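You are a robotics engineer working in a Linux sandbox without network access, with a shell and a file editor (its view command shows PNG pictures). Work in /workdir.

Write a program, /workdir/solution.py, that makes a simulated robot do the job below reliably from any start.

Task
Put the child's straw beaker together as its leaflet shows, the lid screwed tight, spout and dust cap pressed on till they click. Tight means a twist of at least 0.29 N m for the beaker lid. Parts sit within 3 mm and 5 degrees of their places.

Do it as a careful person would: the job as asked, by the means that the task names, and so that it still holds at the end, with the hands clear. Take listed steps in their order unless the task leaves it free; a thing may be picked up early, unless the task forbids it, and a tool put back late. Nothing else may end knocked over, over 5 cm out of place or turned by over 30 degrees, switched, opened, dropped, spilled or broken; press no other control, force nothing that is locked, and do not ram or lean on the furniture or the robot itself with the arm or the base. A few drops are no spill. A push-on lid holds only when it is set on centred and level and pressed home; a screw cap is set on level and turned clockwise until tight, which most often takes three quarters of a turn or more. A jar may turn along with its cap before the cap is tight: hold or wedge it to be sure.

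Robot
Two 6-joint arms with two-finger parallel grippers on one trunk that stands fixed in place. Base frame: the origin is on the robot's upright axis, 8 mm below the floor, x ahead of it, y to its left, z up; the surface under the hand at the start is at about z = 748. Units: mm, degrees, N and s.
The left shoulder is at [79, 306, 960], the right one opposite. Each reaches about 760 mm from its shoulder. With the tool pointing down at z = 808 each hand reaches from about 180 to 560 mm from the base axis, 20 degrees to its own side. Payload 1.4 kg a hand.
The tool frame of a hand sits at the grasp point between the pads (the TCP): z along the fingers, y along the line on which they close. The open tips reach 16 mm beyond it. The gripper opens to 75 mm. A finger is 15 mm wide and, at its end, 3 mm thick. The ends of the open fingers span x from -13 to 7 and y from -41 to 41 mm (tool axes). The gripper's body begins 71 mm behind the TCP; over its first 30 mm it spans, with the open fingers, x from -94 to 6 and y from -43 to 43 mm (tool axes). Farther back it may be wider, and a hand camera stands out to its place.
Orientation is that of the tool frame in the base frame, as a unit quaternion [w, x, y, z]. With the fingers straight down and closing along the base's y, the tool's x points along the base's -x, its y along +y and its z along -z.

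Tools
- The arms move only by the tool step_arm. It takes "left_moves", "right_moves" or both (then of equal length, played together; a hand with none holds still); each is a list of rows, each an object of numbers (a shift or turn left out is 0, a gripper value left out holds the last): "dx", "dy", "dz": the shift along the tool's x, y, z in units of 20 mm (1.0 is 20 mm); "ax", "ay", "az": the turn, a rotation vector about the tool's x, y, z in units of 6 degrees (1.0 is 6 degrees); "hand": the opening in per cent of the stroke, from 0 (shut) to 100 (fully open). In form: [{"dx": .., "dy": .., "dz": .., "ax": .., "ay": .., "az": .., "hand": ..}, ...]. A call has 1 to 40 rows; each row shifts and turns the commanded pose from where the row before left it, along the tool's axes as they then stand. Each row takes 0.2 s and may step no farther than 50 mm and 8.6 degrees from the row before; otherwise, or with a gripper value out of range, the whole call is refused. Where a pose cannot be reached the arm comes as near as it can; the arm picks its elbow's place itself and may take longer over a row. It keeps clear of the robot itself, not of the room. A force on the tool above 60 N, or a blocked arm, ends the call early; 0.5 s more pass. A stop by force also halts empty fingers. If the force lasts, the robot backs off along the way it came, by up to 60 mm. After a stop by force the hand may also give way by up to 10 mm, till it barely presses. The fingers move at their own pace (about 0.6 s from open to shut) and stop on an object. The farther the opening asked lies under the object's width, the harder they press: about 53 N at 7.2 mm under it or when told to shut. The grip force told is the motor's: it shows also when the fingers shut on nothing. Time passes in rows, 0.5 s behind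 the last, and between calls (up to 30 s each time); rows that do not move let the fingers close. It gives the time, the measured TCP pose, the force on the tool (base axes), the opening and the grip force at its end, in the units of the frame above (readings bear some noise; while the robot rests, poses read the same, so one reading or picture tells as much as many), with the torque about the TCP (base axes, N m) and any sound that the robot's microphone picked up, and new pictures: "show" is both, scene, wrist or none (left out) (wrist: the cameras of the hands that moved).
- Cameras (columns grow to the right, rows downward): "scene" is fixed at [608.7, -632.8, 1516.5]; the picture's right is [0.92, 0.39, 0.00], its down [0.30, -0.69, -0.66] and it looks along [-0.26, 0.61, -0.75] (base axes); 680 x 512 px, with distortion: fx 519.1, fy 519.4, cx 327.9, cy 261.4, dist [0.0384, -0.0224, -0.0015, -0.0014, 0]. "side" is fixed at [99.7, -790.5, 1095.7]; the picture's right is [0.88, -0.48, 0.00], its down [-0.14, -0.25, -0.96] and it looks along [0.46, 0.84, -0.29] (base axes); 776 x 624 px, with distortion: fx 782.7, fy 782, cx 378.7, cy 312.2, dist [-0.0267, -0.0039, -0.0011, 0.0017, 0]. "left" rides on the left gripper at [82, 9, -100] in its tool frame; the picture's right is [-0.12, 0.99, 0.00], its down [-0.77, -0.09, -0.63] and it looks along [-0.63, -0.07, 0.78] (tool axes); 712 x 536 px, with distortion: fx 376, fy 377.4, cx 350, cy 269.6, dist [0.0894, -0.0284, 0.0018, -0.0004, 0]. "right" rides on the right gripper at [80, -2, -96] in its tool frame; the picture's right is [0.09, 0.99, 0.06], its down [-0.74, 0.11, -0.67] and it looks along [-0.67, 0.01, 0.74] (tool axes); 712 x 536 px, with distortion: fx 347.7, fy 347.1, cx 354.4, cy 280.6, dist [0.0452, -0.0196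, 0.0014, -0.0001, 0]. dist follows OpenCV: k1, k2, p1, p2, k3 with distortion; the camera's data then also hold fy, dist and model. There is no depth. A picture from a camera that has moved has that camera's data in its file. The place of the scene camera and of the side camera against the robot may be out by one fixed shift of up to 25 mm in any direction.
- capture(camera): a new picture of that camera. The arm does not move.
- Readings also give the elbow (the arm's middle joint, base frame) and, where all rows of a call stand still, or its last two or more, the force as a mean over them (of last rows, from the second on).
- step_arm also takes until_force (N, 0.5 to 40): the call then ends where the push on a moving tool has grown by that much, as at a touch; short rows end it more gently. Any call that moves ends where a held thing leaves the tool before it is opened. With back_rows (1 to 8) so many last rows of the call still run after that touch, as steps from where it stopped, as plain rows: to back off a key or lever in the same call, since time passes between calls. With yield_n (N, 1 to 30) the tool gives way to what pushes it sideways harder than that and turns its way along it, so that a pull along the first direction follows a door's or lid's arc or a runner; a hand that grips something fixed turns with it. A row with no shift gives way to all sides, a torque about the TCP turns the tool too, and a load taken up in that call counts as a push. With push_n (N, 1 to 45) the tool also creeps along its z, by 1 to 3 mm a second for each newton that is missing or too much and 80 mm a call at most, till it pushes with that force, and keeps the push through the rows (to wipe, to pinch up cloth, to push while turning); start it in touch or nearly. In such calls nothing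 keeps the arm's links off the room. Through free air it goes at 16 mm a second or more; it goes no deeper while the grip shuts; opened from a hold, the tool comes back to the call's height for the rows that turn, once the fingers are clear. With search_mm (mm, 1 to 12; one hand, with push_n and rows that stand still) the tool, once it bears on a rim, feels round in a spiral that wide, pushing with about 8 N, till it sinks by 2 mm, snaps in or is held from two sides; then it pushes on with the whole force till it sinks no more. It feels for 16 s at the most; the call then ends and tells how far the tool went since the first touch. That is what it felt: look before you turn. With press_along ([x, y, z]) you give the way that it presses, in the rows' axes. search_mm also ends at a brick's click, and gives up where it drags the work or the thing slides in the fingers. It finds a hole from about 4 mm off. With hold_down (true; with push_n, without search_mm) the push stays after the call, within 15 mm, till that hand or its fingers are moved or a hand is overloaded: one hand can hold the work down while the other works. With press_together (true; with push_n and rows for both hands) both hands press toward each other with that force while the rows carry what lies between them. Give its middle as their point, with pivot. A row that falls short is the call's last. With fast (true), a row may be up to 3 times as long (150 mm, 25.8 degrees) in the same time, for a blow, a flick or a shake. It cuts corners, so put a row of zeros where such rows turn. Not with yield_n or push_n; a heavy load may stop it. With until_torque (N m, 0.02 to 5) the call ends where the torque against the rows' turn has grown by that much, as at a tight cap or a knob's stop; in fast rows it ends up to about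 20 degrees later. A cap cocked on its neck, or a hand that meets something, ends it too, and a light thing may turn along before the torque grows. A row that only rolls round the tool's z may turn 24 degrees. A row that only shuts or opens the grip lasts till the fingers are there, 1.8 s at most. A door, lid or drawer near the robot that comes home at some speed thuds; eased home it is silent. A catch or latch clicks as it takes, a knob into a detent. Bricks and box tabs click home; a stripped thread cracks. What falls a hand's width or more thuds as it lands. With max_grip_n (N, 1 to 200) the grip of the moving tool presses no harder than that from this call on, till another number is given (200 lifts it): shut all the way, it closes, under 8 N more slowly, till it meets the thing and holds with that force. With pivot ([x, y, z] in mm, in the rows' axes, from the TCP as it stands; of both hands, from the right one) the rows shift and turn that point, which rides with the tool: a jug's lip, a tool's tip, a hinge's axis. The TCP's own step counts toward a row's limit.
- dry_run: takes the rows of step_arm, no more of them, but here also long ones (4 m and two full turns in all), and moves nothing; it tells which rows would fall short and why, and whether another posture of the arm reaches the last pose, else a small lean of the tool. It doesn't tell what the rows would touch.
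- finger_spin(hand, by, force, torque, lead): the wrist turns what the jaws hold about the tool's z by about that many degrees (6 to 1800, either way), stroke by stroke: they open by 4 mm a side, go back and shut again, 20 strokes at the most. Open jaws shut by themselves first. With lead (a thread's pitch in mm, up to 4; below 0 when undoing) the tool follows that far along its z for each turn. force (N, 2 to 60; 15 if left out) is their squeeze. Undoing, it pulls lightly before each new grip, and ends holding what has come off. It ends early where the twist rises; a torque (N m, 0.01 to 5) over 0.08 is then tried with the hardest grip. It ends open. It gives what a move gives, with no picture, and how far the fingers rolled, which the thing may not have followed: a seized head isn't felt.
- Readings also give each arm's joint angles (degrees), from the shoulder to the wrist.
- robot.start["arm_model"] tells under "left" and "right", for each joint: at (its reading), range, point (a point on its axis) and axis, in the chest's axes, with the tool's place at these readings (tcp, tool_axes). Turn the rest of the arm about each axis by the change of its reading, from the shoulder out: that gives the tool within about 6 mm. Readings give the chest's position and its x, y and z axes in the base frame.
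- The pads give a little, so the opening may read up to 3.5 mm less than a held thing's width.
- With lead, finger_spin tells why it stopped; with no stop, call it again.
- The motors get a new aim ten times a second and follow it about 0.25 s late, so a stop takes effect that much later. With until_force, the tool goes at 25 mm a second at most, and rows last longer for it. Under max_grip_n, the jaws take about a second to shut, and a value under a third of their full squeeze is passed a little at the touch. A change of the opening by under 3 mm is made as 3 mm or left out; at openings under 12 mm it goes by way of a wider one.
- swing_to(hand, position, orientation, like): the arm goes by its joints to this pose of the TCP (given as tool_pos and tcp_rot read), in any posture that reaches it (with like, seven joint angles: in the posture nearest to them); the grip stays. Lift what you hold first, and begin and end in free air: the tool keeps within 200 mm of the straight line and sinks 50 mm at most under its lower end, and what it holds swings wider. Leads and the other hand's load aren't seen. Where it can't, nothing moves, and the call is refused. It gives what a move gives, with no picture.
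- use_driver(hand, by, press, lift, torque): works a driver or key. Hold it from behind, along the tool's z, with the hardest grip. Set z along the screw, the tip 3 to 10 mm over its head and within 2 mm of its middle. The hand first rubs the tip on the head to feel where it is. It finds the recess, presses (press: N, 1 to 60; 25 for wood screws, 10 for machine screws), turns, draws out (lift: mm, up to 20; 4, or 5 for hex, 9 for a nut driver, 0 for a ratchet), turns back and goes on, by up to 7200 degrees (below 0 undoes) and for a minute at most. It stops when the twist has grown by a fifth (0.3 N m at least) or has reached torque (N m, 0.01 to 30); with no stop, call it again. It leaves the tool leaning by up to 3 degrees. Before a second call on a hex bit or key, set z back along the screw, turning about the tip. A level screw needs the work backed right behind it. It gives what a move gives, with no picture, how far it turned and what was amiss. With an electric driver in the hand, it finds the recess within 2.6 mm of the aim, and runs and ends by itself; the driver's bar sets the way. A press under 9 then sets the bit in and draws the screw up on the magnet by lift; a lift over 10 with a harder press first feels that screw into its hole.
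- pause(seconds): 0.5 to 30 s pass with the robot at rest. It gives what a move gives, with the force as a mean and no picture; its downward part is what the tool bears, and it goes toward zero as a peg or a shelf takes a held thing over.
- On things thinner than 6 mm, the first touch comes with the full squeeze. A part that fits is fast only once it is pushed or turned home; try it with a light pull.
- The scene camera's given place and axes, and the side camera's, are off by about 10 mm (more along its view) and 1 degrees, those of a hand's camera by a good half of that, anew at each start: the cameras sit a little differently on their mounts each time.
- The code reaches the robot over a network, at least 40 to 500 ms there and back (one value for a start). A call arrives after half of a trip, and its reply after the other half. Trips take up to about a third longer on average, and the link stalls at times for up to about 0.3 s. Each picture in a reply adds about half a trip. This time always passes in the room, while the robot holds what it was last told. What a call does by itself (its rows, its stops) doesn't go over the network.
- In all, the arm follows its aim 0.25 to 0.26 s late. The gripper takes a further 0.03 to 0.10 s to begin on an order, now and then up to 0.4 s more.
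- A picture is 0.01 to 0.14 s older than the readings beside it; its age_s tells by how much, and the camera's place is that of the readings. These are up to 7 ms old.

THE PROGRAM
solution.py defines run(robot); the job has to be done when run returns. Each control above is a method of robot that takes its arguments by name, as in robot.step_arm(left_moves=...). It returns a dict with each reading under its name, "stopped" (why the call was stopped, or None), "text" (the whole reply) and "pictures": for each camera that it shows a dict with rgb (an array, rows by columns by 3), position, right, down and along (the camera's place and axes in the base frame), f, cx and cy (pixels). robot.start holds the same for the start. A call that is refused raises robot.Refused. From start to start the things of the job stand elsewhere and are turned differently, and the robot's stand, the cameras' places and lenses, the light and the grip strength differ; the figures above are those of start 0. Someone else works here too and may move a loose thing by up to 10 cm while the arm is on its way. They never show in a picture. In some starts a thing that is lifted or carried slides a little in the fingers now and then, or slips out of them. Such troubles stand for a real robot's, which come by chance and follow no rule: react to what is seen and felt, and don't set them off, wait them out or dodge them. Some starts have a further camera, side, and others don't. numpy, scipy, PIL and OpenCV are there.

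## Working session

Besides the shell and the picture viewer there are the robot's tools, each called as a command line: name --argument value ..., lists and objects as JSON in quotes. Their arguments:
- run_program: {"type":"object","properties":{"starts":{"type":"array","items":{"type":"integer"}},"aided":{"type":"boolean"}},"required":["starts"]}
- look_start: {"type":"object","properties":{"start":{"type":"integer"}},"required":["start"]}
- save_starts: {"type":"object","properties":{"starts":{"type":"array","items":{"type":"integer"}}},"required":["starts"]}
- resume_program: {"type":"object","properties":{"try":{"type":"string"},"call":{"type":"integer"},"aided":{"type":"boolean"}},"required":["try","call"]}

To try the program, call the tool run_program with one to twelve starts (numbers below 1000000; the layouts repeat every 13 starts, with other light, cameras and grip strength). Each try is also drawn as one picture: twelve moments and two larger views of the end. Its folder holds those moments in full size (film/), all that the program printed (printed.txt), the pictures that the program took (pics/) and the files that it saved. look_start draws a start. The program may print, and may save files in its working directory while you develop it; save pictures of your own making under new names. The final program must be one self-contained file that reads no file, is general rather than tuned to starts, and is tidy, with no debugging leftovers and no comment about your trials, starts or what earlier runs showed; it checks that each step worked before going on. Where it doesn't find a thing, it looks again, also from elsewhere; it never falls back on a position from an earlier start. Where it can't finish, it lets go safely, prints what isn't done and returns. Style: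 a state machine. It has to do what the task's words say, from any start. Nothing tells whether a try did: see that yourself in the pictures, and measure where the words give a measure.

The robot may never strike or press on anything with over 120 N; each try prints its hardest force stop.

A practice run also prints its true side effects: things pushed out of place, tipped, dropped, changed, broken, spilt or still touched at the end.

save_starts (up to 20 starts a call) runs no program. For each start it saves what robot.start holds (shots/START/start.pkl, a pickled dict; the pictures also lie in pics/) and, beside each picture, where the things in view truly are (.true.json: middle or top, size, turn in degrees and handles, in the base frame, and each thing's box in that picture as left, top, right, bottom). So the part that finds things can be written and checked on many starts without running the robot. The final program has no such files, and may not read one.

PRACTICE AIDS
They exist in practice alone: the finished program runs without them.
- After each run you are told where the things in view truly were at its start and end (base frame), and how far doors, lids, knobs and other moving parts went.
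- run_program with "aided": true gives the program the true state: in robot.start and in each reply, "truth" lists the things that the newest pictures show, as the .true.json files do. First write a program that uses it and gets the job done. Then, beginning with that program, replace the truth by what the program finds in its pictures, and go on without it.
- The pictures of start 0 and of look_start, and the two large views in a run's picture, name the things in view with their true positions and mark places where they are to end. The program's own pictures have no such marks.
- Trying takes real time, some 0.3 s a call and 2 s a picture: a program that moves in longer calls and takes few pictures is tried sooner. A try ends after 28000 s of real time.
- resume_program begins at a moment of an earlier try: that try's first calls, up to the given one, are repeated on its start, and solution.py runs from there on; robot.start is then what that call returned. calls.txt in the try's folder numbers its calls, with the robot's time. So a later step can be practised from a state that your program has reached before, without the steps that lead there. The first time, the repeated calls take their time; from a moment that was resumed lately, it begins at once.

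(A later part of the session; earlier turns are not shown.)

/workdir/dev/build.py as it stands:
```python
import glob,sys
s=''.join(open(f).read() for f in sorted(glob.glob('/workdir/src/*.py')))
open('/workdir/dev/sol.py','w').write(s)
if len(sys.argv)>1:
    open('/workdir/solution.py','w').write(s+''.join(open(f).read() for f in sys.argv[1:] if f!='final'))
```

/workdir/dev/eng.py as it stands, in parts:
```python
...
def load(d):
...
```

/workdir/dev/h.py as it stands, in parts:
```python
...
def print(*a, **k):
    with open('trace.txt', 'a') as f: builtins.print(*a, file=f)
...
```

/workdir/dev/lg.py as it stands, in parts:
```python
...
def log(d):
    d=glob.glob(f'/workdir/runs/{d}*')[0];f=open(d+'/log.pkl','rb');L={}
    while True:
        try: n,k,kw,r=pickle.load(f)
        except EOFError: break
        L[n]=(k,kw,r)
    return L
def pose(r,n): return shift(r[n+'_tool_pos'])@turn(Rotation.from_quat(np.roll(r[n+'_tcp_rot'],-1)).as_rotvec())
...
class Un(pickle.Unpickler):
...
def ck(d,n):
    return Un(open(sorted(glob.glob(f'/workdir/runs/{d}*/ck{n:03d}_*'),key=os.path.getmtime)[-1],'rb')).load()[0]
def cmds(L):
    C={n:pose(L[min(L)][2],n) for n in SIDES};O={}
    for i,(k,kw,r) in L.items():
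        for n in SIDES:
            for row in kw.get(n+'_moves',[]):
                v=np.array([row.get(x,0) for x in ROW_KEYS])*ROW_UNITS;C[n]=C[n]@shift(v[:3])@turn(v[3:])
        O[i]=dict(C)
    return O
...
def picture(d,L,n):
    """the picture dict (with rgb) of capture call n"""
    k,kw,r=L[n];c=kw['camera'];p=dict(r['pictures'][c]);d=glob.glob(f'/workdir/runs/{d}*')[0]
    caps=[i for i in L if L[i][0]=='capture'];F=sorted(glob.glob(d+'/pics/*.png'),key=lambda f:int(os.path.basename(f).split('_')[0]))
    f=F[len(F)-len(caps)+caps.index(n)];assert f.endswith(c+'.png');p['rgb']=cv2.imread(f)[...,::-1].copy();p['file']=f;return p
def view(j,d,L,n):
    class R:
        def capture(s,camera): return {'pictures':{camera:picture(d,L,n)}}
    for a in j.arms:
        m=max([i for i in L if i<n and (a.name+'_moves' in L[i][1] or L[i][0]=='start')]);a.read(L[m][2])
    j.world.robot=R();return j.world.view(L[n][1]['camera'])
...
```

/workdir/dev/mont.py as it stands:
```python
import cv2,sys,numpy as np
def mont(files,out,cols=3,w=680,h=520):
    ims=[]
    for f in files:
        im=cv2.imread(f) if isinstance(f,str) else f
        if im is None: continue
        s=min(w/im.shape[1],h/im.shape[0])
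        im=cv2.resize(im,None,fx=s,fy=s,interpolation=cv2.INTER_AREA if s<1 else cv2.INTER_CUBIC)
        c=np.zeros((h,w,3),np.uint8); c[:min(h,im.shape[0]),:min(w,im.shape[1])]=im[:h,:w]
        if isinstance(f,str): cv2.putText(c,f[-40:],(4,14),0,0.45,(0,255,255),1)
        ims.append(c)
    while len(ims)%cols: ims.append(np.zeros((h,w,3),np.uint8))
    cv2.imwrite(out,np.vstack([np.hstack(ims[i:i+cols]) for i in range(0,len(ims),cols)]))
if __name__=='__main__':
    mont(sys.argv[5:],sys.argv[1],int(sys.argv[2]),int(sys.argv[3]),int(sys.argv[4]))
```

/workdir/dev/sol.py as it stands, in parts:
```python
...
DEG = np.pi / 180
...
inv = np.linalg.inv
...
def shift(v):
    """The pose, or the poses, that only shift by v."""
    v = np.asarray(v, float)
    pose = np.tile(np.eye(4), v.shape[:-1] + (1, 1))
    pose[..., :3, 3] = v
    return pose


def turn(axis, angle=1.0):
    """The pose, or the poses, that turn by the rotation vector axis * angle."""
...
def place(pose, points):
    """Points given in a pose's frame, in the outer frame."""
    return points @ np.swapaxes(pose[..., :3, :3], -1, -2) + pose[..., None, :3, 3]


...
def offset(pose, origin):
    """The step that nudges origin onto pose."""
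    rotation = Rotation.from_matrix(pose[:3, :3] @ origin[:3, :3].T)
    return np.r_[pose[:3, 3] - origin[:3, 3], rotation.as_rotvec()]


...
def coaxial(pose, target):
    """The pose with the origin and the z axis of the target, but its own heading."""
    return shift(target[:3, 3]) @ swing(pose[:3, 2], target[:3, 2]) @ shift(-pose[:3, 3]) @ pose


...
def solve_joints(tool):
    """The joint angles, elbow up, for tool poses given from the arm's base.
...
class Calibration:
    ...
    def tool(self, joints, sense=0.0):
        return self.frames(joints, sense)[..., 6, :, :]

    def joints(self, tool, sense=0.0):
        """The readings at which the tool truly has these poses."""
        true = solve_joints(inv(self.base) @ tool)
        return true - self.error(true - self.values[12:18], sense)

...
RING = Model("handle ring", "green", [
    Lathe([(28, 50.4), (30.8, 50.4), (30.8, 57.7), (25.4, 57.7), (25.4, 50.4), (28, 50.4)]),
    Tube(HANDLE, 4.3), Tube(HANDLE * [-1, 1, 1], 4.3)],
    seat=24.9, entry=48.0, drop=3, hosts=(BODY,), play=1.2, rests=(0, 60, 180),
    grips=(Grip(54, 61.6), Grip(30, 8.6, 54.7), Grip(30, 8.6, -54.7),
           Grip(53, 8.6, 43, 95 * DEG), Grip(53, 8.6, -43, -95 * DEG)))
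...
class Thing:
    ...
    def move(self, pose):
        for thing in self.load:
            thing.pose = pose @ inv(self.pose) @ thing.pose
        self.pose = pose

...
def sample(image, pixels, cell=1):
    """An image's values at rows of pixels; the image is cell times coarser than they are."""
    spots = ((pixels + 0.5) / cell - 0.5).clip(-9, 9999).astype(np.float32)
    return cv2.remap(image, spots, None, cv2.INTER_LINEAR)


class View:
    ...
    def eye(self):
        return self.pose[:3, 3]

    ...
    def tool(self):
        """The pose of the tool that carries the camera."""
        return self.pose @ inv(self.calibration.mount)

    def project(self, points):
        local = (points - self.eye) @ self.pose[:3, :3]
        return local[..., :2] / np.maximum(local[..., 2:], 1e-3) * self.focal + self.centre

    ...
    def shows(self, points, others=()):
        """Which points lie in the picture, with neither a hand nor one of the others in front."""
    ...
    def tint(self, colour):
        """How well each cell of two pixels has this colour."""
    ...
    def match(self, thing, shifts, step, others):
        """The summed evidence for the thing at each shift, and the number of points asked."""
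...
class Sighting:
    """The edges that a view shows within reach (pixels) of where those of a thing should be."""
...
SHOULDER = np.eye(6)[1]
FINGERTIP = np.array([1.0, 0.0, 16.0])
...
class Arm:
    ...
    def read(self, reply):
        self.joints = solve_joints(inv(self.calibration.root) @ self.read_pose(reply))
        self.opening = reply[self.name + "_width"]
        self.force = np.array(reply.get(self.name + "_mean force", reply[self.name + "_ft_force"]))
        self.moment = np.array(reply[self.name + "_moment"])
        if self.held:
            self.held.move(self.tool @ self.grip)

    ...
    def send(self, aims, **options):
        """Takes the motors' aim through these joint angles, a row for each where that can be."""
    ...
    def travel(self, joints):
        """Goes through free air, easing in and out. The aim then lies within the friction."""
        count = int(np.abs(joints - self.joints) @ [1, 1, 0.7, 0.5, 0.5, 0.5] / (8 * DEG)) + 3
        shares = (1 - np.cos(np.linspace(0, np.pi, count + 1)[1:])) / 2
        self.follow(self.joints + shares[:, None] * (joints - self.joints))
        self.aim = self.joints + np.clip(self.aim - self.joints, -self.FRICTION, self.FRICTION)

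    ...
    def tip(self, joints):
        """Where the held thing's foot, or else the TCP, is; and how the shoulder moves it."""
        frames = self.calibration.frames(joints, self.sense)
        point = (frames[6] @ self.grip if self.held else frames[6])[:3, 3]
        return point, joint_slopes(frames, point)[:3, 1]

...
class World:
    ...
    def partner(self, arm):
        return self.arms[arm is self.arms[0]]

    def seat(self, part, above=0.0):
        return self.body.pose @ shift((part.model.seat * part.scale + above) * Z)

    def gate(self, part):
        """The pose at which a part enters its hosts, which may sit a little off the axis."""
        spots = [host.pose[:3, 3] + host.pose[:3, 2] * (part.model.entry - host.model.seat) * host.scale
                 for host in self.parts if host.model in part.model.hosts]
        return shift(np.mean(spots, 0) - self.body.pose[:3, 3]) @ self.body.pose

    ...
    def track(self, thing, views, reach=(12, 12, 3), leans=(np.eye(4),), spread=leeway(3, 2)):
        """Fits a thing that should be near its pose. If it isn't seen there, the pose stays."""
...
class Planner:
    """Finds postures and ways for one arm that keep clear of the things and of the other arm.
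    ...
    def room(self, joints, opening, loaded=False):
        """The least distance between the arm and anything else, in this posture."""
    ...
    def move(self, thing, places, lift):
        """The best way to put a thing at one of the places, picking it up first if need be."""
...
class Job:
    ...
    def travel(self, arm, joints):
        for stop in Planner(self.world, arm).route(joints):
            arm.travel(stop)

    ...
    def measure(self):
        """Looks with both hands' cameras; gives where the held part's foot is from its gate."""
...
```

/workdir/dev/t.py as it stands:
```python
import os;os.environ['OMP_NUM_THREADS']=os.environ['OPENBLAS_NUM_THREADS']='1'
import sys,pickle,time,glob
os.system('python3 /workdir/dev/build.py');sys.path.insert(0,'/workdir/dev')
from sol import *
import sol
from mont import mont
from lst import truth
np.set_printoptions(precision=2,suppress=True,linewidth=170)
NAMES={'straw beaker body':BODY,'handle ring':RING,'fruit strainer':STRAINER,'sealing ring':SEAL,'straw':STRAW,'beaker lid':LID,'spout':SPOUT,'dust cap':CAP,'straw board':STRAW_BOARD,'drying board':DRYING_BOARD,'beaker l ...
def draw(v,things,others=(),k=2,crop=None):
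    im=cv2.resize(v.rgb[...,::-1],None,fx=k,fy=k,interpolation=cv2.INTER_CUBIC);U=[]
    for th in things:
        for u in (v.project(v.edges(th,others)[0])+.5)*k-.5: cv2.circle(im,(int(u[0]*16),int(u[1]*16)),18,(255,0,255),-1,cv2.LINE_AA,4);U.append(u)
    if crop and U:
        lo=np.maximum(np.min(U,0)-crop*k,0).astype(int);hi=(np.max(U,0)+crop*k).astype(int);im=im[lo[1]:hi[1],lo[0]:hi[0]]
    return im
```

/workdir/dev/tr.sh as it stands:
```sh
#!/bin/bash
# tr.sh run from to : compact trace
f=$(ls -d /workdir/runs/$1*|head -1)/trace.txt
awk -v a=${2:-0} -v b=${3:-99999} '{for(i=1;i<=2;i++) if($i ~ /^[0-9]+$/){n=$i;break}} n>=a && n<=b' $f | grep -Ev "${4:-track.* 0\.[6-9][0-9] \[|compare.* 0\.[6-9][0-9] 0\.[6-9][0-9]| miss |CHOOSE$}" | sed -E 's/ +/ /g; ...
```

View /workdir/v/a.png

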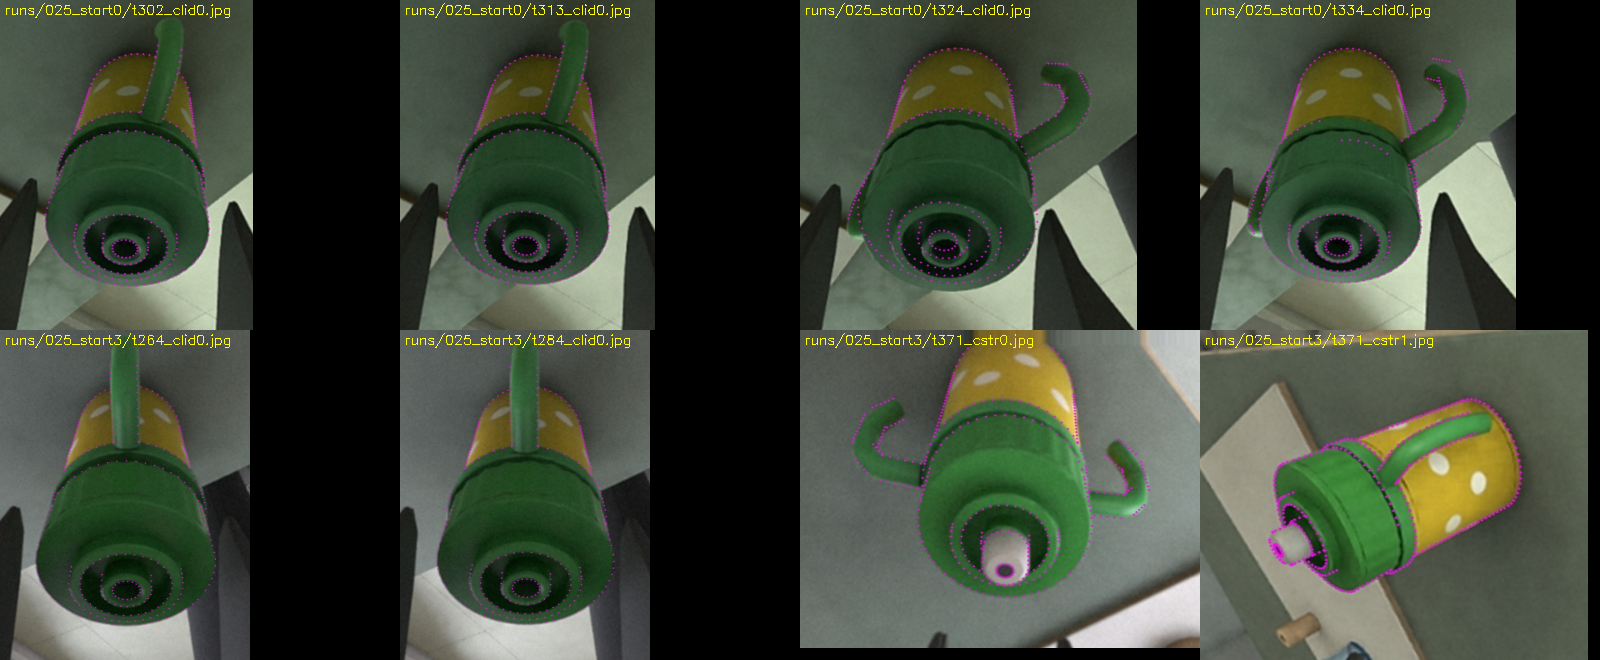

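```bash
cd /workdir/dev && cat >> lg.py <<'E'
class Replay:
    """plays the logged replies from call n+1 on"""
    class Refused(Exception): pass
    def __init__(s,j,d,n):
        s.d,s.L,s.n=d,log(d),n;j.world.robot=s
        for a in j.arms: a.robot=s
    def step_arm(s,**kw):
        s.n+=1;k,kw2,r=s.L[s.n];assert k=='step_arm',(s.n,k);return r
    def capture(s,camera):
        s.n+=1;assert s.L[s.n][1].get('camera')==camera,(s.n,camera);return {'pictures':{camera:picture(s.d,s.L,s.n)}}
def seek(j,R,n):
    """arms as they were before call n"""
    R.n=n-1
    for a in j.arms:
        m=max([i for i in R.L if i<n and (a.name+'_moves' in R.L[i][1] or R.L[i][0]=='start')]);a.read(R.L[m][2])
def rels(j): return ' '.join(f"{p.model.name.split()[-1][:3]}{(offset(inv(j.world.seat(p))@p.pose,np.eye(4)))[:3].round(1)}" for p in j.body.load)
E
cat > x.py <<'E'
from lg import *
np.set_printoptions(precision=1)
d='025_start7';j=ck(d,219);R=Replay(j,d,219)
print(j.body.pose[:3,3],j.body.pose[:2,2]/DEG,rels(j))
for n in (225,237,244,247,252,255):
    seek(j,R,n-1);r=j.measure();print(n,r,'body',j.body.pose[:3,3],j.body.pose[:2,2]/DEG,'part',j.plan.thing.pose[:2,2]/DEG,rels(j))
E
python3 x.py;  R=../runs/025_start7; python3 mont.py ../v/a.png 4 400 330 $R/t207_crin[01].jpg $R/t225_clid[01].jpg $R/t244_clid[01].jpg $R/t255_clid[01].jpg
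```

```text
[359.9  42.2 744.5] [-0.6 -0.3] rin[ 1.3 -0.1  0.5] str[0.6 0.3 0.6] rin[0.2 1.5 1.2]
225 [-3.1 -5.5 28.3] body [358.8  44.9 745.8] [-0.1  1.3] part [-1.4 -1.3] rin[ 0.9  0.4 -0.1] str[-0.5  0.8 -0.7] rin[-1.5  1.2 -0.4]
237 [3.3 1.7 8.9] body [359.3  45.4 744.4] [ 0.1 -0.8] part [-0.9  0.5] rin[ 0.  -0.4  1.2] str[-0.5  0.5  0.6] rin[0.3 2.  0.6]
244 [ 0.5 -1.1  6.9] body [360.1  43.4 746.2] [-0.5  2. ] part [-0.7 -1.7] rin[ 0.9  0.6 -0.2] str[-0.5  0.4 -0.8] rin[-2.1 -0.  -0.7]
247 [3.5 0.1 8.2] body [358.4  46.2 744.7] [ 0.4 -1.6] part [-1.4  1.3] rin[-0.  -0.7  1.3] str[-0.3  0.5  0.6] rin[0.9 2.2 0.9]
252 [-2.6 -2.7  7. ] body [361.6  42.7 747. ] [-1.7  5.1] part [-0.  -2.4] rin[ 1.4  1.  -1.2] str[-1.1 -0.3 -1.9] rin[-4.4 -2.1 -1.9]
255 [10.9  5.5  8.4] body [358.9  47.3 745. ] [ 2.6 -8. ] part [-2.9  4.3] rin[-0.3 -1.   1.8] str[1.8 1.9 0.8] rin[7.7 7.9 0.3]
```

View /workdir/v/a.png

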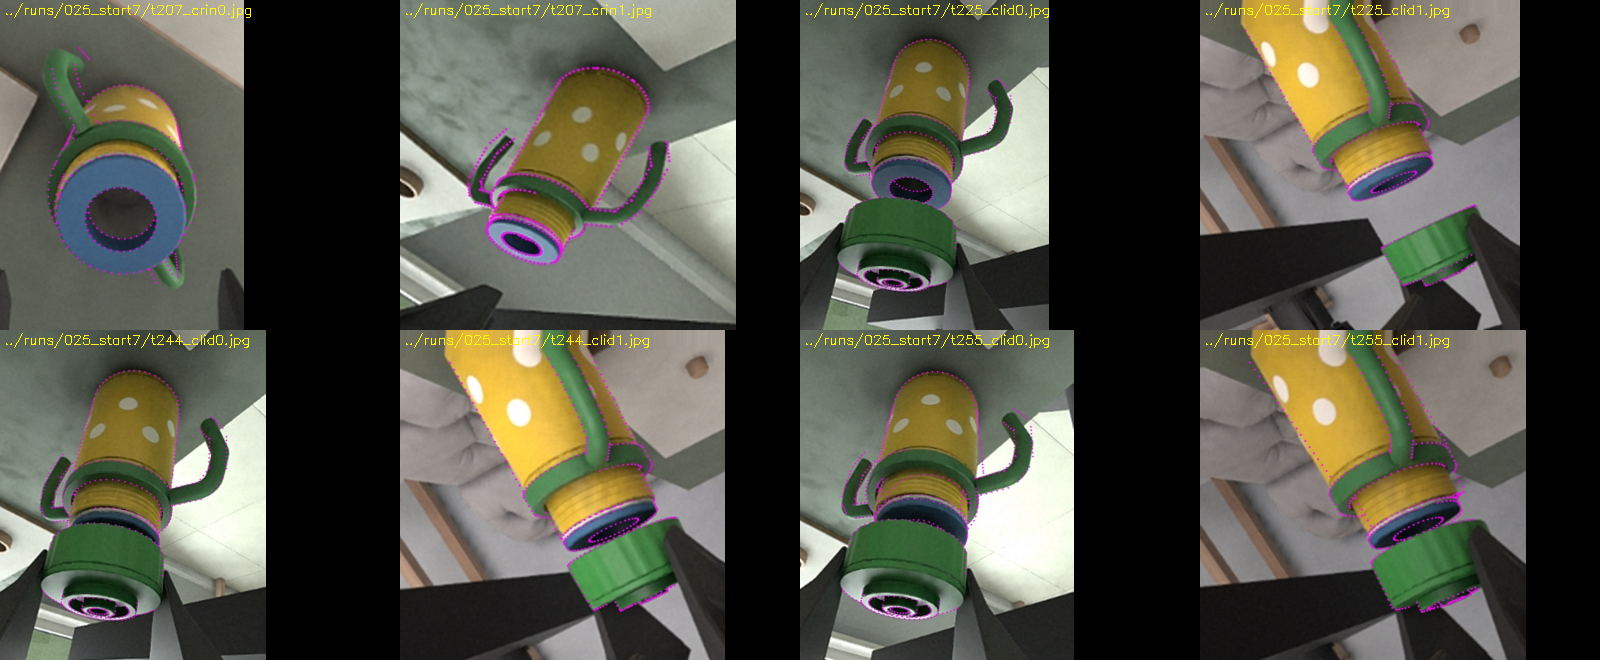

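```bash
cd /workdir/dev && cat > x.py <<'E'
from lg import *
np.set_printoptions(precision=1)
d='025_start4';j=ck(d,88);R=Replay(j,d,77);p=j.plan;a=p.arm
print(p.grasp.round(2).tolist())
for n in range(83,89):
    seek(j,R,n+1);k,kw,r=R.L[n];print(n,k,len(kw.get('left_moves',[])),place(inv(p.thing.pose)@a.tool,FINGERTIP[None])[0]/p.thing.scale,a.opening,a.force)
E
python3 x.py; ls ../runs/025_start4/film | head -20; R=../runs/025_start4; python3 mont.py ../v/a.png 3 530 400 $R/t083_trin0.jpg ../runs/023_start4/t091_trin0.jpg $(ls $R/pics/*_left.png | sed -n 13p)
```

```text
[[-0.99, -0.06, 0.11, 40.3], [-0.11, 0.77, -0.63, 5.18], [-0.05, -0.64, -0.77, 55.68], [0.0, 0.0, 0.0, 1.0]]
83 capture 0 [40.1 20.4 84. ] 75.0 [-3.2  0.6 -0.1]
84 step_arm 1 [40.2 20.4 83.5] 34.4 [-0.3 -0.   0.2]
85 step_arm 13 [46.2 -5.9 49.7] 34.4 [ 3.1 -0.7  1.8]
86 step_arm 9 [46.  -1.9 43.4] 34.4 [-0.7  0.5  0.3]
87 step_arm 9 [45.2 -4.8 46.1] 34.4 [-0.1 -0.7 -0.4]
88 step_arm 3 [45.  -6.3 50. ] 0.0 [-2.6  0.3 -0. ]
00_0s.png
01_27s.png
02_46s.png
03_71s.png
04_95s.png
05_139s.png
06_165s.png
07_221s.png
08_284s.png
09_353s.png
10_416s.png
11_485s.png
```

View /workdir/v/a.png

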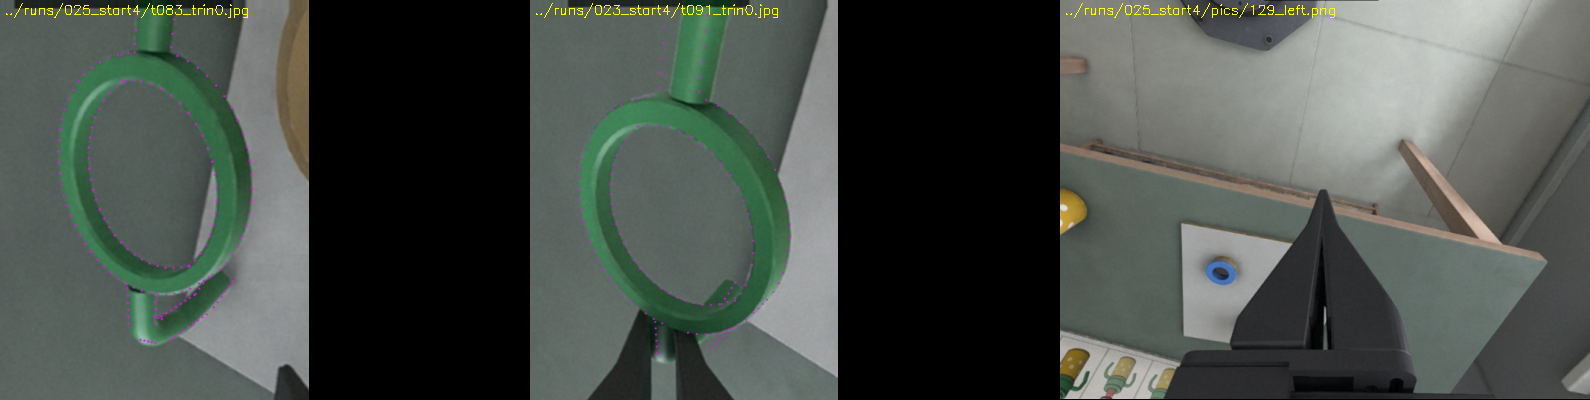

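```bash
cd /workdir/dev && cat > x.py <<'E'
from lg import *
np.set_printoptions(precision=0,linewidth=250)
for d,c,n in (('025_start0',286,302),('025_start7',205,206),('025_start3',369,370)):
    j=ck(d,c);R=Replay(j,d,c);seek(j,R,n);w=j.world;v=w.view(R.L[n][1]['camera']);ring=j.body.load[0]
    print(d,'heading before',np.arctan2(ring.pose[1,0],ring.pose[0,0])/DEG%180)
    w.track(j.body,[v]);print(' after',np.arctan2(ring.pose[1,0],ring.pose[0,0])/DEG%180)
    S=[]
    for h in range(0,180,6):
        ring.move(coaxial(turn(Z,h*DEG),w.seat(ring)));s,c=v.match(ring,np.zeros((1,3)),4,w.things);g=Sighting(v,ring,w.things,2)
        P=place(ring.pose,np.vstack([t.centres for t in RING.shapes[1:]])*ring.scale);sh=v.shows(P,[t for t in w.things if t is not ring])
        S.append((h,100*s[0]/(c+20),s[0],c,g.hits-.3*g.count,(sample(v.tint('green'),v.project(P)[None],2)[0][sh]-.5).sum()))
    for r in np.array(S).T: print(' '.join(f'{x:3.0f}' for x in r))
E
python3 x.py
```

```text
025_start0 heading before 104.26829595391926
 after 101.95322474907242
  0   6  12  18  24  30  36  42  48  54  60  66  72  78  84  90  96 102 108 114 120 126 132 138 144 150 156 162 168 174
 -3  -1  -2  -2  -2  -3   2   1  -2   0   3  14  23  21  25  28  35  59  37  30  21  19  22  22  20  17  17  13   4  -3
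 -3  -1  -3  -2  -3  -5   3   1  -2   0   3  15  20  18  20  21  27  45  29  23  16  15  16  16  16  15  15  14   4  -3
111 115 124 131 131 131 120 112 103 101  94  87  66  64  59  55  56  56  57  57  57  56  56  56  60  65  68  88  96 106
-25 -26 -28 -28 -30 -30 -26 -25 -22 -22 -18 -16  -8  -8  -4  -3  -0  -3  -1  -0  -3  -5  -3  -5  -6 -10 -12 -18 -20 -24
-19 -20 -22 -24 -25 -23 -22 -20 -18 -18 -18 -13 -13 -13 -13 -13  -8  13  12 -13 -13 -13 -13 -13 -13 -13 -13 -13 -20 -19
025_start7 heading before 60.04721967646823
 after 62.050071592888735
  0   6  12  18  24  30  36  42  48  54  60  66  72  78  84  90  96 102 108 114 120 126 132 138 144 150 156 162 168 174
 22  24  26  29  28  27  29  25  24  36  51  40  27  20  12  14  12  11   9   6   7  12  12  13  11  12  16  18  19  19
 28  29  31  32  31  30  33  30  29  43  64  52  37  28  17  21  18  18  15  11  13  21  20  21  16  19  23  25  25  24
107 104  99  94  92  92  93  97 100 101 106 109 115 122 126 130 135 145 152 158 158 150 146 136 131 129 125 120 114 109
-10  -8  -7  -5  -6  -5  -4  -4  -4  -1  -7  -7  -8 -11 -17 -17 -21 -23 -26 -27 -27 -22 -24 -24 -25 -24 -22 -21 -16 -14
-20 -20 -19 -18 -18 -18 -18 -18 -18  -7  20  21 -11 -19 -23 -25 -26 -25 -25 -26 -26 -26 -26 -26 -26 -25 -23 -24 -23 -22
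025_start3 heading before 119.86012673098654
 after 120.4966833835865
  0   6  12  18  24  30  36  42  48  54  60  66  72  78  84  90  96 102 108 114 120 126 132 138 144 150 156 162 168 174
  9  10   8  11  13  17  17  17  16  15  13  11   8  11   1  -0  -2  -7  -2  24  45  19  -3  -8  -8  -7  -7  -3  10  11
  6   7   5   7   8  11  11  11  10   9   8   7   6   9   1  -0  -3 -10  -2  34  65  27  -5 -11 -11  -9 -10  -3   9   9
 54  48  46  45  43  43  43  43  42  43  44  48  55  62  72  84 105 123 125 126 126 126 124 124 121 116 112  86  65  59
 -9  -8  -6  -3  -3  -4  -4  -4  -4  -4  -4  -5  -9 -10 -13 -17 -22 -24 -16 -16 -17 -19 -20 -27 -28 -26 -28 -19 -13 -11
 -8  -6  -5  -3  -3  -2  -2  -2  -2  -2  -3  -1  -6  -9 -14 -15 -13 -12  -8  12  26   3 -10 -14 -15 -17 -19 -21 -16 -11
```

```bash
cd /workdir && dev/tr.sh 025_start3 90 122 xxx | tr ';' '\n' | cut -c1-100; cd dev; cat > x.py <<'E'
from lg import *
np.set_printoptions(precision=1)
d='025_start3';j=ck(d,90);R=Replay(j,d,90);p=j.plan;a=p.arm
for n in range(96,120):
    seek(j,R,n+1);k,kw,r=R.L[n]
    if k!='capture':print(n,len(kw.get('left_moves',[])),a.tip(a.joints)[0]-j.world.gate(p.thing)[:3,3],(a.joints/DEG).round(2).tolist())
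E
python3 x.py
```

```text
 90 track handle ring 0.69 [0.9 -0.7 0.2 -0.9 -0.5 -0. ]

== 90 SET_ON
 94 track handle ring 0.72 [1.2 -0.6 0.2 0.5 -0.1 -4.4]
 95 track body 0.85 [0.4 -0.9 -0.2 0.6 -0. 0. ]
 95 track body 0.69 [-0.9 1.5 -2.2 -2.4 0.7 0. ]
 95 compare handle ring 0.63 0.71 
 95 rel [-0.4 3.5 66.9] [0.2 -0. ]
 95 miss [26.9 58.9]
 105 track handle ring 0.75 [-0.4 1.4 -6.3 1.7 0.6 -0.4]
 106 track body 0.71 [-0.8 -0.2 0.6 -0.6 -0.3 0. ]
 106 track body 0.65 [0.1 2.3 -2.2 -0.6 0.5 0. ]
 106 compare handle ring 0.64 0.69 
 106 rel [1. -1.6 0.8] [0.2 -1.5]
 106 miss [1.7 7.2]
 118 track handle ring 0.74 [-0.1 -0.6 -0.2 -0.4 0.2 0. ]
 119 track body 0.70 [-0.4 -0.4 -0.1 0.1 -0.1 0. ]
 119 track body 0.71 [0.4 2. -2. -2.2 0.9 0. ]
 119 compare handle ring 0.62 0.70 
 119 rel [1.2 -1.9 8.6] [-0.6 1.5]
 119 miss [0.8 0.6]
 121 track handle ring 0.72 [0.2 -0.4 -0.4 -0. 0.1 0.1]
 122 track body 0.73 [-1. 0.9 0.6 -0.2 -0.1 0. ]
 122 track body 0.66 [0.7 2.8 -3. -2.7 0.7 0. ]
 122 compare handle ring 0.61 0.68 
 122 rel [-1.2 1. -5.4] [0.6 -0.2]

96 16 [-0.3 -0.6  5.5] [-48.28, 40.77, 79.35, 38.93, 0.3, 0.01]
97 9 [ 2.8 -3.9  6.3] [-48.22, 41.39, 78.17, 39.18, 0.11, 0.34]
98 9 [-0.3 -1.6  4.6] [-48.43, 40.76, 79.63, 38.45, 0.37, 0.28]
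99 9 [-1.1 -3.9  9. ] [-48.72, 40.6, 78.87, 39.25, 0.51, 0.07]
100 9 [ 0.2 -0.6  6.1] [-48.27, 40.67, 79.42, 38.85, 0.29, 0.32]
101 9 [-1.  -4.6  7.3] [-48.6, 40.7, 79.13, 38.76, 0.21, -0.12]
102 9 [-0.6 -3.4  7.7] [-48.6, 40.53, 79.32, 38.73, 0.44, 0.03]
103 9 [-0.3 -4.6  6.8] [-48.55, 40.83, 79.02, 38.74, 0.13, 0.27]
104 9 [-0.3 -4.3  6.4] [-48.51, 40.81, 79.14, 38.63, 0.18, -0.04]
107 6 [-1.6 -3.7 12.7] [-48.23, 38.08, 82.69, 35.97, -0.63, 0.22]
108 9 [-0.4 -5.1 15.7] [-48.18, 37.84, 82.45, 36.03, -0.68, 0.04]
109 9 [-1.7 -4.  14.3] [-48.17, 37.77, 82.87, 35.88, -0.77, 0.03]
110 9 [ 2.5 -6.  14.3] [-47.95, 38.35, 81.99, 35.84, -0.83, 0.24]
111 9 [-0.4 -5.7 11.8] [-48.16, 38.52, 82.16, 35.96, -0.79, -0.12]
112 9 [ 0.1 -6.3 14. ] [-48.13, 37.84, 82.94, 35.18, -0.93, 0.09]
113 9 [ 0.8 -4.5 11. ] [-48.0, 38.33, 82.74, 35.35, -0.8, 0.2]
114 9 [ 1.8 -3.6 10.9] [-47.84, 38.2, 83.01, 35.09, -0.77, 0.15]
115 9 [ 1.3 -6.  14.8] [-48.07, 38.12, 82.23, 35.81, -0.81, 0.28]
116 9 [ 0.9 -6.9 13.5] [-48.22, 38.46, 81.94, 35.91, -0.64, -0.09]
117 9 [-0.2 -5.1 13.6] [-48.09, 38.07, 82.56, 35.75, -0.89, 0.2]
```

```bash
cd /workdir/dev && cat > exp.py <<'E'
J=JOB;arm=J.plan.arm;q=arm.joints.copy();q[1]-=4*DEG;arm.travel(q)
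F=arm.FRICTION*[1,1,-1,1,1,1]
np.set_printoptions(precision=2)
P={'cur':np.r_[np.linspace(3,1,8)*([1,-1]*4),0],'single':[-3,-3,-3,1,1,1,1,0],'pulse':[-3,-3,-3,3,0],'held':[2.5,2.5,-2,-2,1.5,1.5,-1,-1,0],'long':np.r_[np.linspace(2.6,.6,16)*([1,-1]*8),0],'flat':[3,-3,3,-3,0]}
for k,p in P.items():
    E=[];T=[]
    for i in range(8):
        d=np.random.randn(6)*.15*DEG
        arm.send(q+d+np.outer(p,F));E.append((arm.joints-q-d)/DEG);T.append(arm.tip(arm.joints)[0]-arm.tip(q+d)[0])
    print(k,np.mean(E,0),np.std(E,0),np.std(T,0))
E
echo '{"from":"/workdir/runs/025_start3/ck090_SET_ON.pk","exp":"/workdir/dev/exp.py"}' > cfg.json; python3 build.py h.py
```

```text
(no output)
```

resume_program --try "025_start3" --call 90

```text
start 3: the program ran to its end; ended at 336 s after 49 calls; force stops 0; side effects: straw cup ring is still touched; picture: runs/026_start3/film.png
truly, at the start (base frame, mm): straw beaker body middle [489.0, -75.0, 781.0], turned -26.0 degrees; handle ring middle [586.0, 256.0, 769.0], turned -165.0 degrees; fruit strainer middle [498.0, 370.0, 755.0], turned 146.0 degrees; sealing ring middle [433.0, 144.0, 755.0], turned -70.0 degrees; straw middle [534.0, -358.0, 797.0], turned -160.0 degrees; beaker lid middle [346.0, -265.0, 757.0], turned 71.0 degrees; spout middle [600.0, -254.0, 746.0], turned -141.0 degrees; dust cap middle [578.0, -302.0, 766.0], turned -96.0 degrees; straw board middle [481.0, -335.0, 758.0], turned -77.0 degrees; drying board middle [503.0, 185.0, 767.0], turned -104.0 degrees
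truly, at the end (base frame, mm): straw beaker body middle [383.0, -55.0, 781.0], turned -23.0 degrees; handle ring middle [597.0, 250.0, 821.0], turned -171.0 degrees; fruit strainer middle [498.0, 370.0, 755.0], turned 146.0 degrees; sealing ring middle [433.0, 144.0, 755.0], turned -70.0 degrees; straw middle [534.0, -358.0, 797.0], turned -160.0 degrees; beaker lid middle [346.0, -265.0, 757.0], turned 71.0 degrees; spout middle [600.0, -254.0, 746.0], turned -141.0 degrees; dust cap middle [578.0, -302.0, 766.0], turned -96.0 degrees; drying board middle [503.0, 185.0, 767.0], turned -104.0 degrees; straw board middle [481.0, -335.0, 758.0], turned -77.0 degrees; beaker leaflet middle [808.0, -90.0, 867.0], turned -87.0 degrees
```

```bash
cd /workdir; cat runs/026*/trace.txt
```

```text
cur [-0.    0.32 -0.61  0.44 -0.07 -0.01] [0.08 0.34 0.47 0.25 0.09 0.08] [1.17 0.67 2.03]
single [-0.21  0.05 -1.08  0.58  0.03 -0.  ] [0.08 0.28 0.5  0.24 0.15 0.12] [1.23 0.46 1.29]
pulse [-0.29  0.39 -1.06  0.56  0.26  0.04] [0.07 0.15 0.35 0.21 0.1  0.17] [1.27 0.57 1.34]
held [ 0.02  0.34 -0.41  0.3  -0.07 -0.07] [0.07 0.21 0.52 0.4  0.07 0.08] [1.19 0.72 1.65]
long [ 0.02  0.12 -0.34  0.32 -0.06  0.03] [0.08 0.15 0.39 0.24 0.06 0.08] [1.16 0.85 1.26]
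flat [-0.2  -0.25  0.41 -0.26 -0.26 -0.23] [0.12 0.32 0.67 0.42 0.09 0.08] [1.17 1.04 1.65]
```

```bash
cd /workdir/dev && cat > x.py <<'E'
from lg import *
np.set_printoptions(precision=2)
d='026_start3';L=log(d);C=cmds(L)
for n in list(L)[2:]:
    c=C[n]['left'];r=L[n][2];qc=solve_joints(inv(shift([60,300,960]))@c)
    print(n,(pose(r,'left')[:3,3]-c[:3,3]).round(1),((joints(r,'left')-qc)/DEG).round(2).tolist(),end='\n' if n%2 else '  |  ')
print(L[95][2]['text'])
E
python3 x.py
```

```text
92 [-0.2 -0.4  3.6] [-0.04, -0.25, -0.37, 0.56, -0.01, -0.02]  |  93 [0.3 0.5 0.4] [0.06, -0.02, -0.04, -0.01, 0.02, -0.09]
94 [-0.5  0.1  1.9] [0.05, 0.0, -0.5, 0.69, -0.14, -0.01]  |  95 [ 2.3 -0.7  2.2] [-0.01, 0.51, -1.41, 0.8, -0.14, -0.05]
96 [-0.1 -0.  -1.4] [0.0, 0.36, -0.4, 0.32, -0.02, 0.03]  |  97 [-0.8 -0.7  4.3] [-0.06, -0.53, 0.02, 0.39, -0.1, 0.02]
98 [-1.3  1.4 -1.3] [0.19, 0.04, 0.13, 0.18, -0.22, 0.2]  |  99 [-1.3 -0.3  3.1] [-0.06, -0.45, 0.1, 0.39, 0.05, 0.04]
100 [ 0.9 -2.   5.9] [-0.3, -0.35, -0.62, 0.59, 0.33, -0.15]  |  101 [ 2.3 -1.7  8. ] [-0.18, -0.39, -0.93, 0.6, 0.03, 0.17]
102 [ 2.6 -2.4  5.2] [-0.26, 0.16, -1.37, 0.8, 0.11, -0.09]  |  103 [ 3.6 -1.6  7.7] [-0.09, -0.16, -1.24, 0.56, -0.15, 0.01]
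104 [ 1.7 -1.5  4.7] [-0.17, -0.1, -0.79, 0.48, 0.07, 0.01]  |  105 [-0.1 -2.1  6.7] [-0.19, -0.86, 0.17, 0.13, -0.12, 0.02]
106 [ 0.4 -2.4  5.4] [-0.26, -0.5, -0.23, 0.32, 0.03, -0.06]  |  107 [ 2.2 -0.9  8.2] [-0.06, -0.28, -1.24, 0.95, -0.09, 0.23]
108 [ 0.3 -0.8  2.5] [-0.14, 0.02, -0.6, 0.59, 0.14, 0.09]  |  109 [ 2.8 -2.9  6.1] [-0.37, -0.0, -1.25, 0.67, 0.26, 0.12]
110 [ 1.7 -1.2  3.9] [-0.19, 0.2, -1.23, 0.86, 0.19, 0.18]  |  111 [ 0.2 -2.   3.4] [-0.34, -0.32, -0.13, 0.18, 0.36, 0.2]
112 [-0.1 -1.6  2.8] [-0.28, -0.02, -0.61, 0.7, 0.45, -0.32]  |  113 [ 1.3 -1.8  2.4] [-0.25, 0.07, -0.63, 0.33, 0.23, 0.02]
114 [ 2.6 -1.8  4.1] [-0.24, 0.07, -0.94, 0.37, 0.18, 0.25]  |  115 [ 0.2 -2.2  1.4] [-0.32, 0.19, -0.69, 0.6, 0.28, -0.02]
116 [-0.2 -0.  -1.8] [-0.0, -0.04, 0.49, -0.5, 0.03, -0.15]  |  117 [-0.8  0.  -0. ] [0.05, 0.0, -0.04, 0.24, -0.16, -0.12]
118 [-2.6 -0.4 -0.8] [-0.03, -0.28, 0.59, 0.06, -0.09, -0.09]  |  119 [0.3 1.  2.5] [0.12, -0.03, -0.53, 0.56, -0.04, 0.04]
120 [ 0.7  0.7 -0.7] [0.12, 0.34, -0.5, 0.25, -0.11, -0.04]  |  121 [ 0.7 -1.1  2.3] [-0.08, 0.25, -0.99, 0.83, -0.07, -0.14]
122 [-1.3  1.1  2.9] [0.09, -0.27, -0.22, 0.71, 0.02, 0.01]  |  123 [-1.4 -0.1 -0.2] [0.02, -0.16, 0.28, 0.08, -0.18, 0.06]
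124 [-1.3  0.8  0.1] [0.09, -0.18, 0.26, 0.11, -0.08, 0.03]  |  125 [-0.6  0.4  2.5] [0.01, -0.3, -0.03, 0.33, 0.07, 0.04]
126 [-2.1  0.9  0.9] [0.08, -0.38, 0.44, 0.2, -0.05, 0.07]  |  127 [ 1.4 -0.1  2.5] [0.05, 0.03, -0.58, 0.31, -0.15, -0.03]
128 [-0.1  0.1  3.7] [0.01, -0.1, -0.67, 0.82, -0.05, 0.12]  |  129 [-1.5 -1.4  1.4] [-0.13, -0.25, 0.09, 0.34, -0.11, 0.06]
130 [ 0.  -0.3  4. ] [-0.0, -0.38, -0.17, 0.35, -0.08, -0.1]  |  131 [-0.4  1.4  1.9] [0.15, -0.41, 0.35, -0.08, -0.06, 0.19]
132 [-0.8 -3.4  1.2] [-0.31, -0.33, 0.37, -0.15, -0.13, -0.16]  |  133 [ 0.4 -4.4  2.8] [-0.39, -0.14, -0.32, 0.22, -0.16, -0.34]
134 [-0.5 -2.9  1.9] [-0.21, -0.29, 0.13, 0.03, -0.27, -0.31]  |  135 [-3.5 -1.2  2.1] [-0.06, -1.13, 1.57, -0.49, -0.31, -0.09]
136 [-1.7 -1.3  0.8] [-0.02, -0.59, 0.92, -0.42, -0.38, -0.22]  |  137 [-1.6 -1.9  0.6] [-0.14, -0.92, 1.61, -1.1, -0.19, -0.24]
138 [-0.8 -3.   5.8] [-0.24, -0.81, 0.23, 0.21, -0.26, -0.15]  |  139 [-2.3 -1.4  0.3] [-0.05, -0.69, 1.18, -0.54, -0.37, -0.16]
time: 222.9
left_tool_pos: [596.5, 251.6, 861.4]
left_tcp_rot: [0.217, 0.033, 0.976, -0.01]
left_ft_force: [0.7, 0.8, 0.3]
left_moment: [0.0, 0.0, 0.0]
left_width: 56.8
left_grip_force: 27.5
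left_joint angles: [5.1, 51.2, 0.0, 58.9, 44.8, 90.2, 1.2]
left_elbow: [285.0, 280.1, 1125.1]
right_tool_pos: [288.6, -407.5, 1004.4]
right_tcp_rot: [0.05, 0.015, 0.999, -0.016]
right_ft_force: [-2.3, 0.0, -0.6]
right_moment: [0.01, -0.02, 0.0]
right_width: 75.1
right_grip_force: 0.1
right_joint angles: [-21.9, -0.6, 0.0, 98.9, 75.7, 89.7, -20.2]
right_elbow: [76.0, -306.0, 1224.1]
left joints allow a turn about the tool's z of: [120.0, -120.0]
chest position: [0.2, 0.0, 959.9]
chest axes: [[1.0, 0.0, 0.0], [0.0, 1.0, 0.0], [0.0, 0.0, 1.0]]
```

```bash
cd /workdir/dev && cat > x.py <<'E'
from lg import *
np.set_printoptions(precision=1)
d='025_start7';j=ck(d,88);p=j.plan;a=p.arm;w=j.world
above=a.calibration.joints(shift(p.lift*Z)@p.place@inv(a.grip));P=Planner(w,a)
print(a.joints/DEG,above/DEG,w.partner(a).joints/DEG,w.partner(a).tool[:3,3],a.tool[:3,3])
for s,e in ((a.joints,above),(a.joints,a.home),(a.home,above),(above-SHOULDER*16*DEG,above),(a.joints,a.joints-SHOULDER*16*DEG)):
    print(np.array([P.room(q,a.opening,True) for q in np.linspace(s,e,16)]).round())
E
python3 x.py
```

```text
[ 22.1  46.9  80.1  43.  -17.2 -60.6] [-33.1   1.3 129.3   4.1 -20.8  13. ] [ 11.   29.1 109.6  28.6  43.6  11.9] [ 389.2 -113.2  855.2] [518.5 393.9 820. ]
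[ 6.  1. -2.  3. 17. 40. 50. 50. 50. 50. 50. 33. 18. 18. 21. 18.]
[ 6. 17. 11.  9. 21. 33. 47. 50. 50. 50. 50. 50. 50. 50. 50. 50.]
[50. 50. 50. 50. 38. 40. 46. 46. 44. 45. 40. 37. 33. 26. 22. 18.]
[39. 37. 34. 33. 32. 32. 31. 29. 26. 24. 21. 20. 20. 19. 19. 18.]
[ 6.  1.  1.  3.  8. 15. 23. 30. 38. 46. 50. 50. 50. 50. 50. 50.]
```

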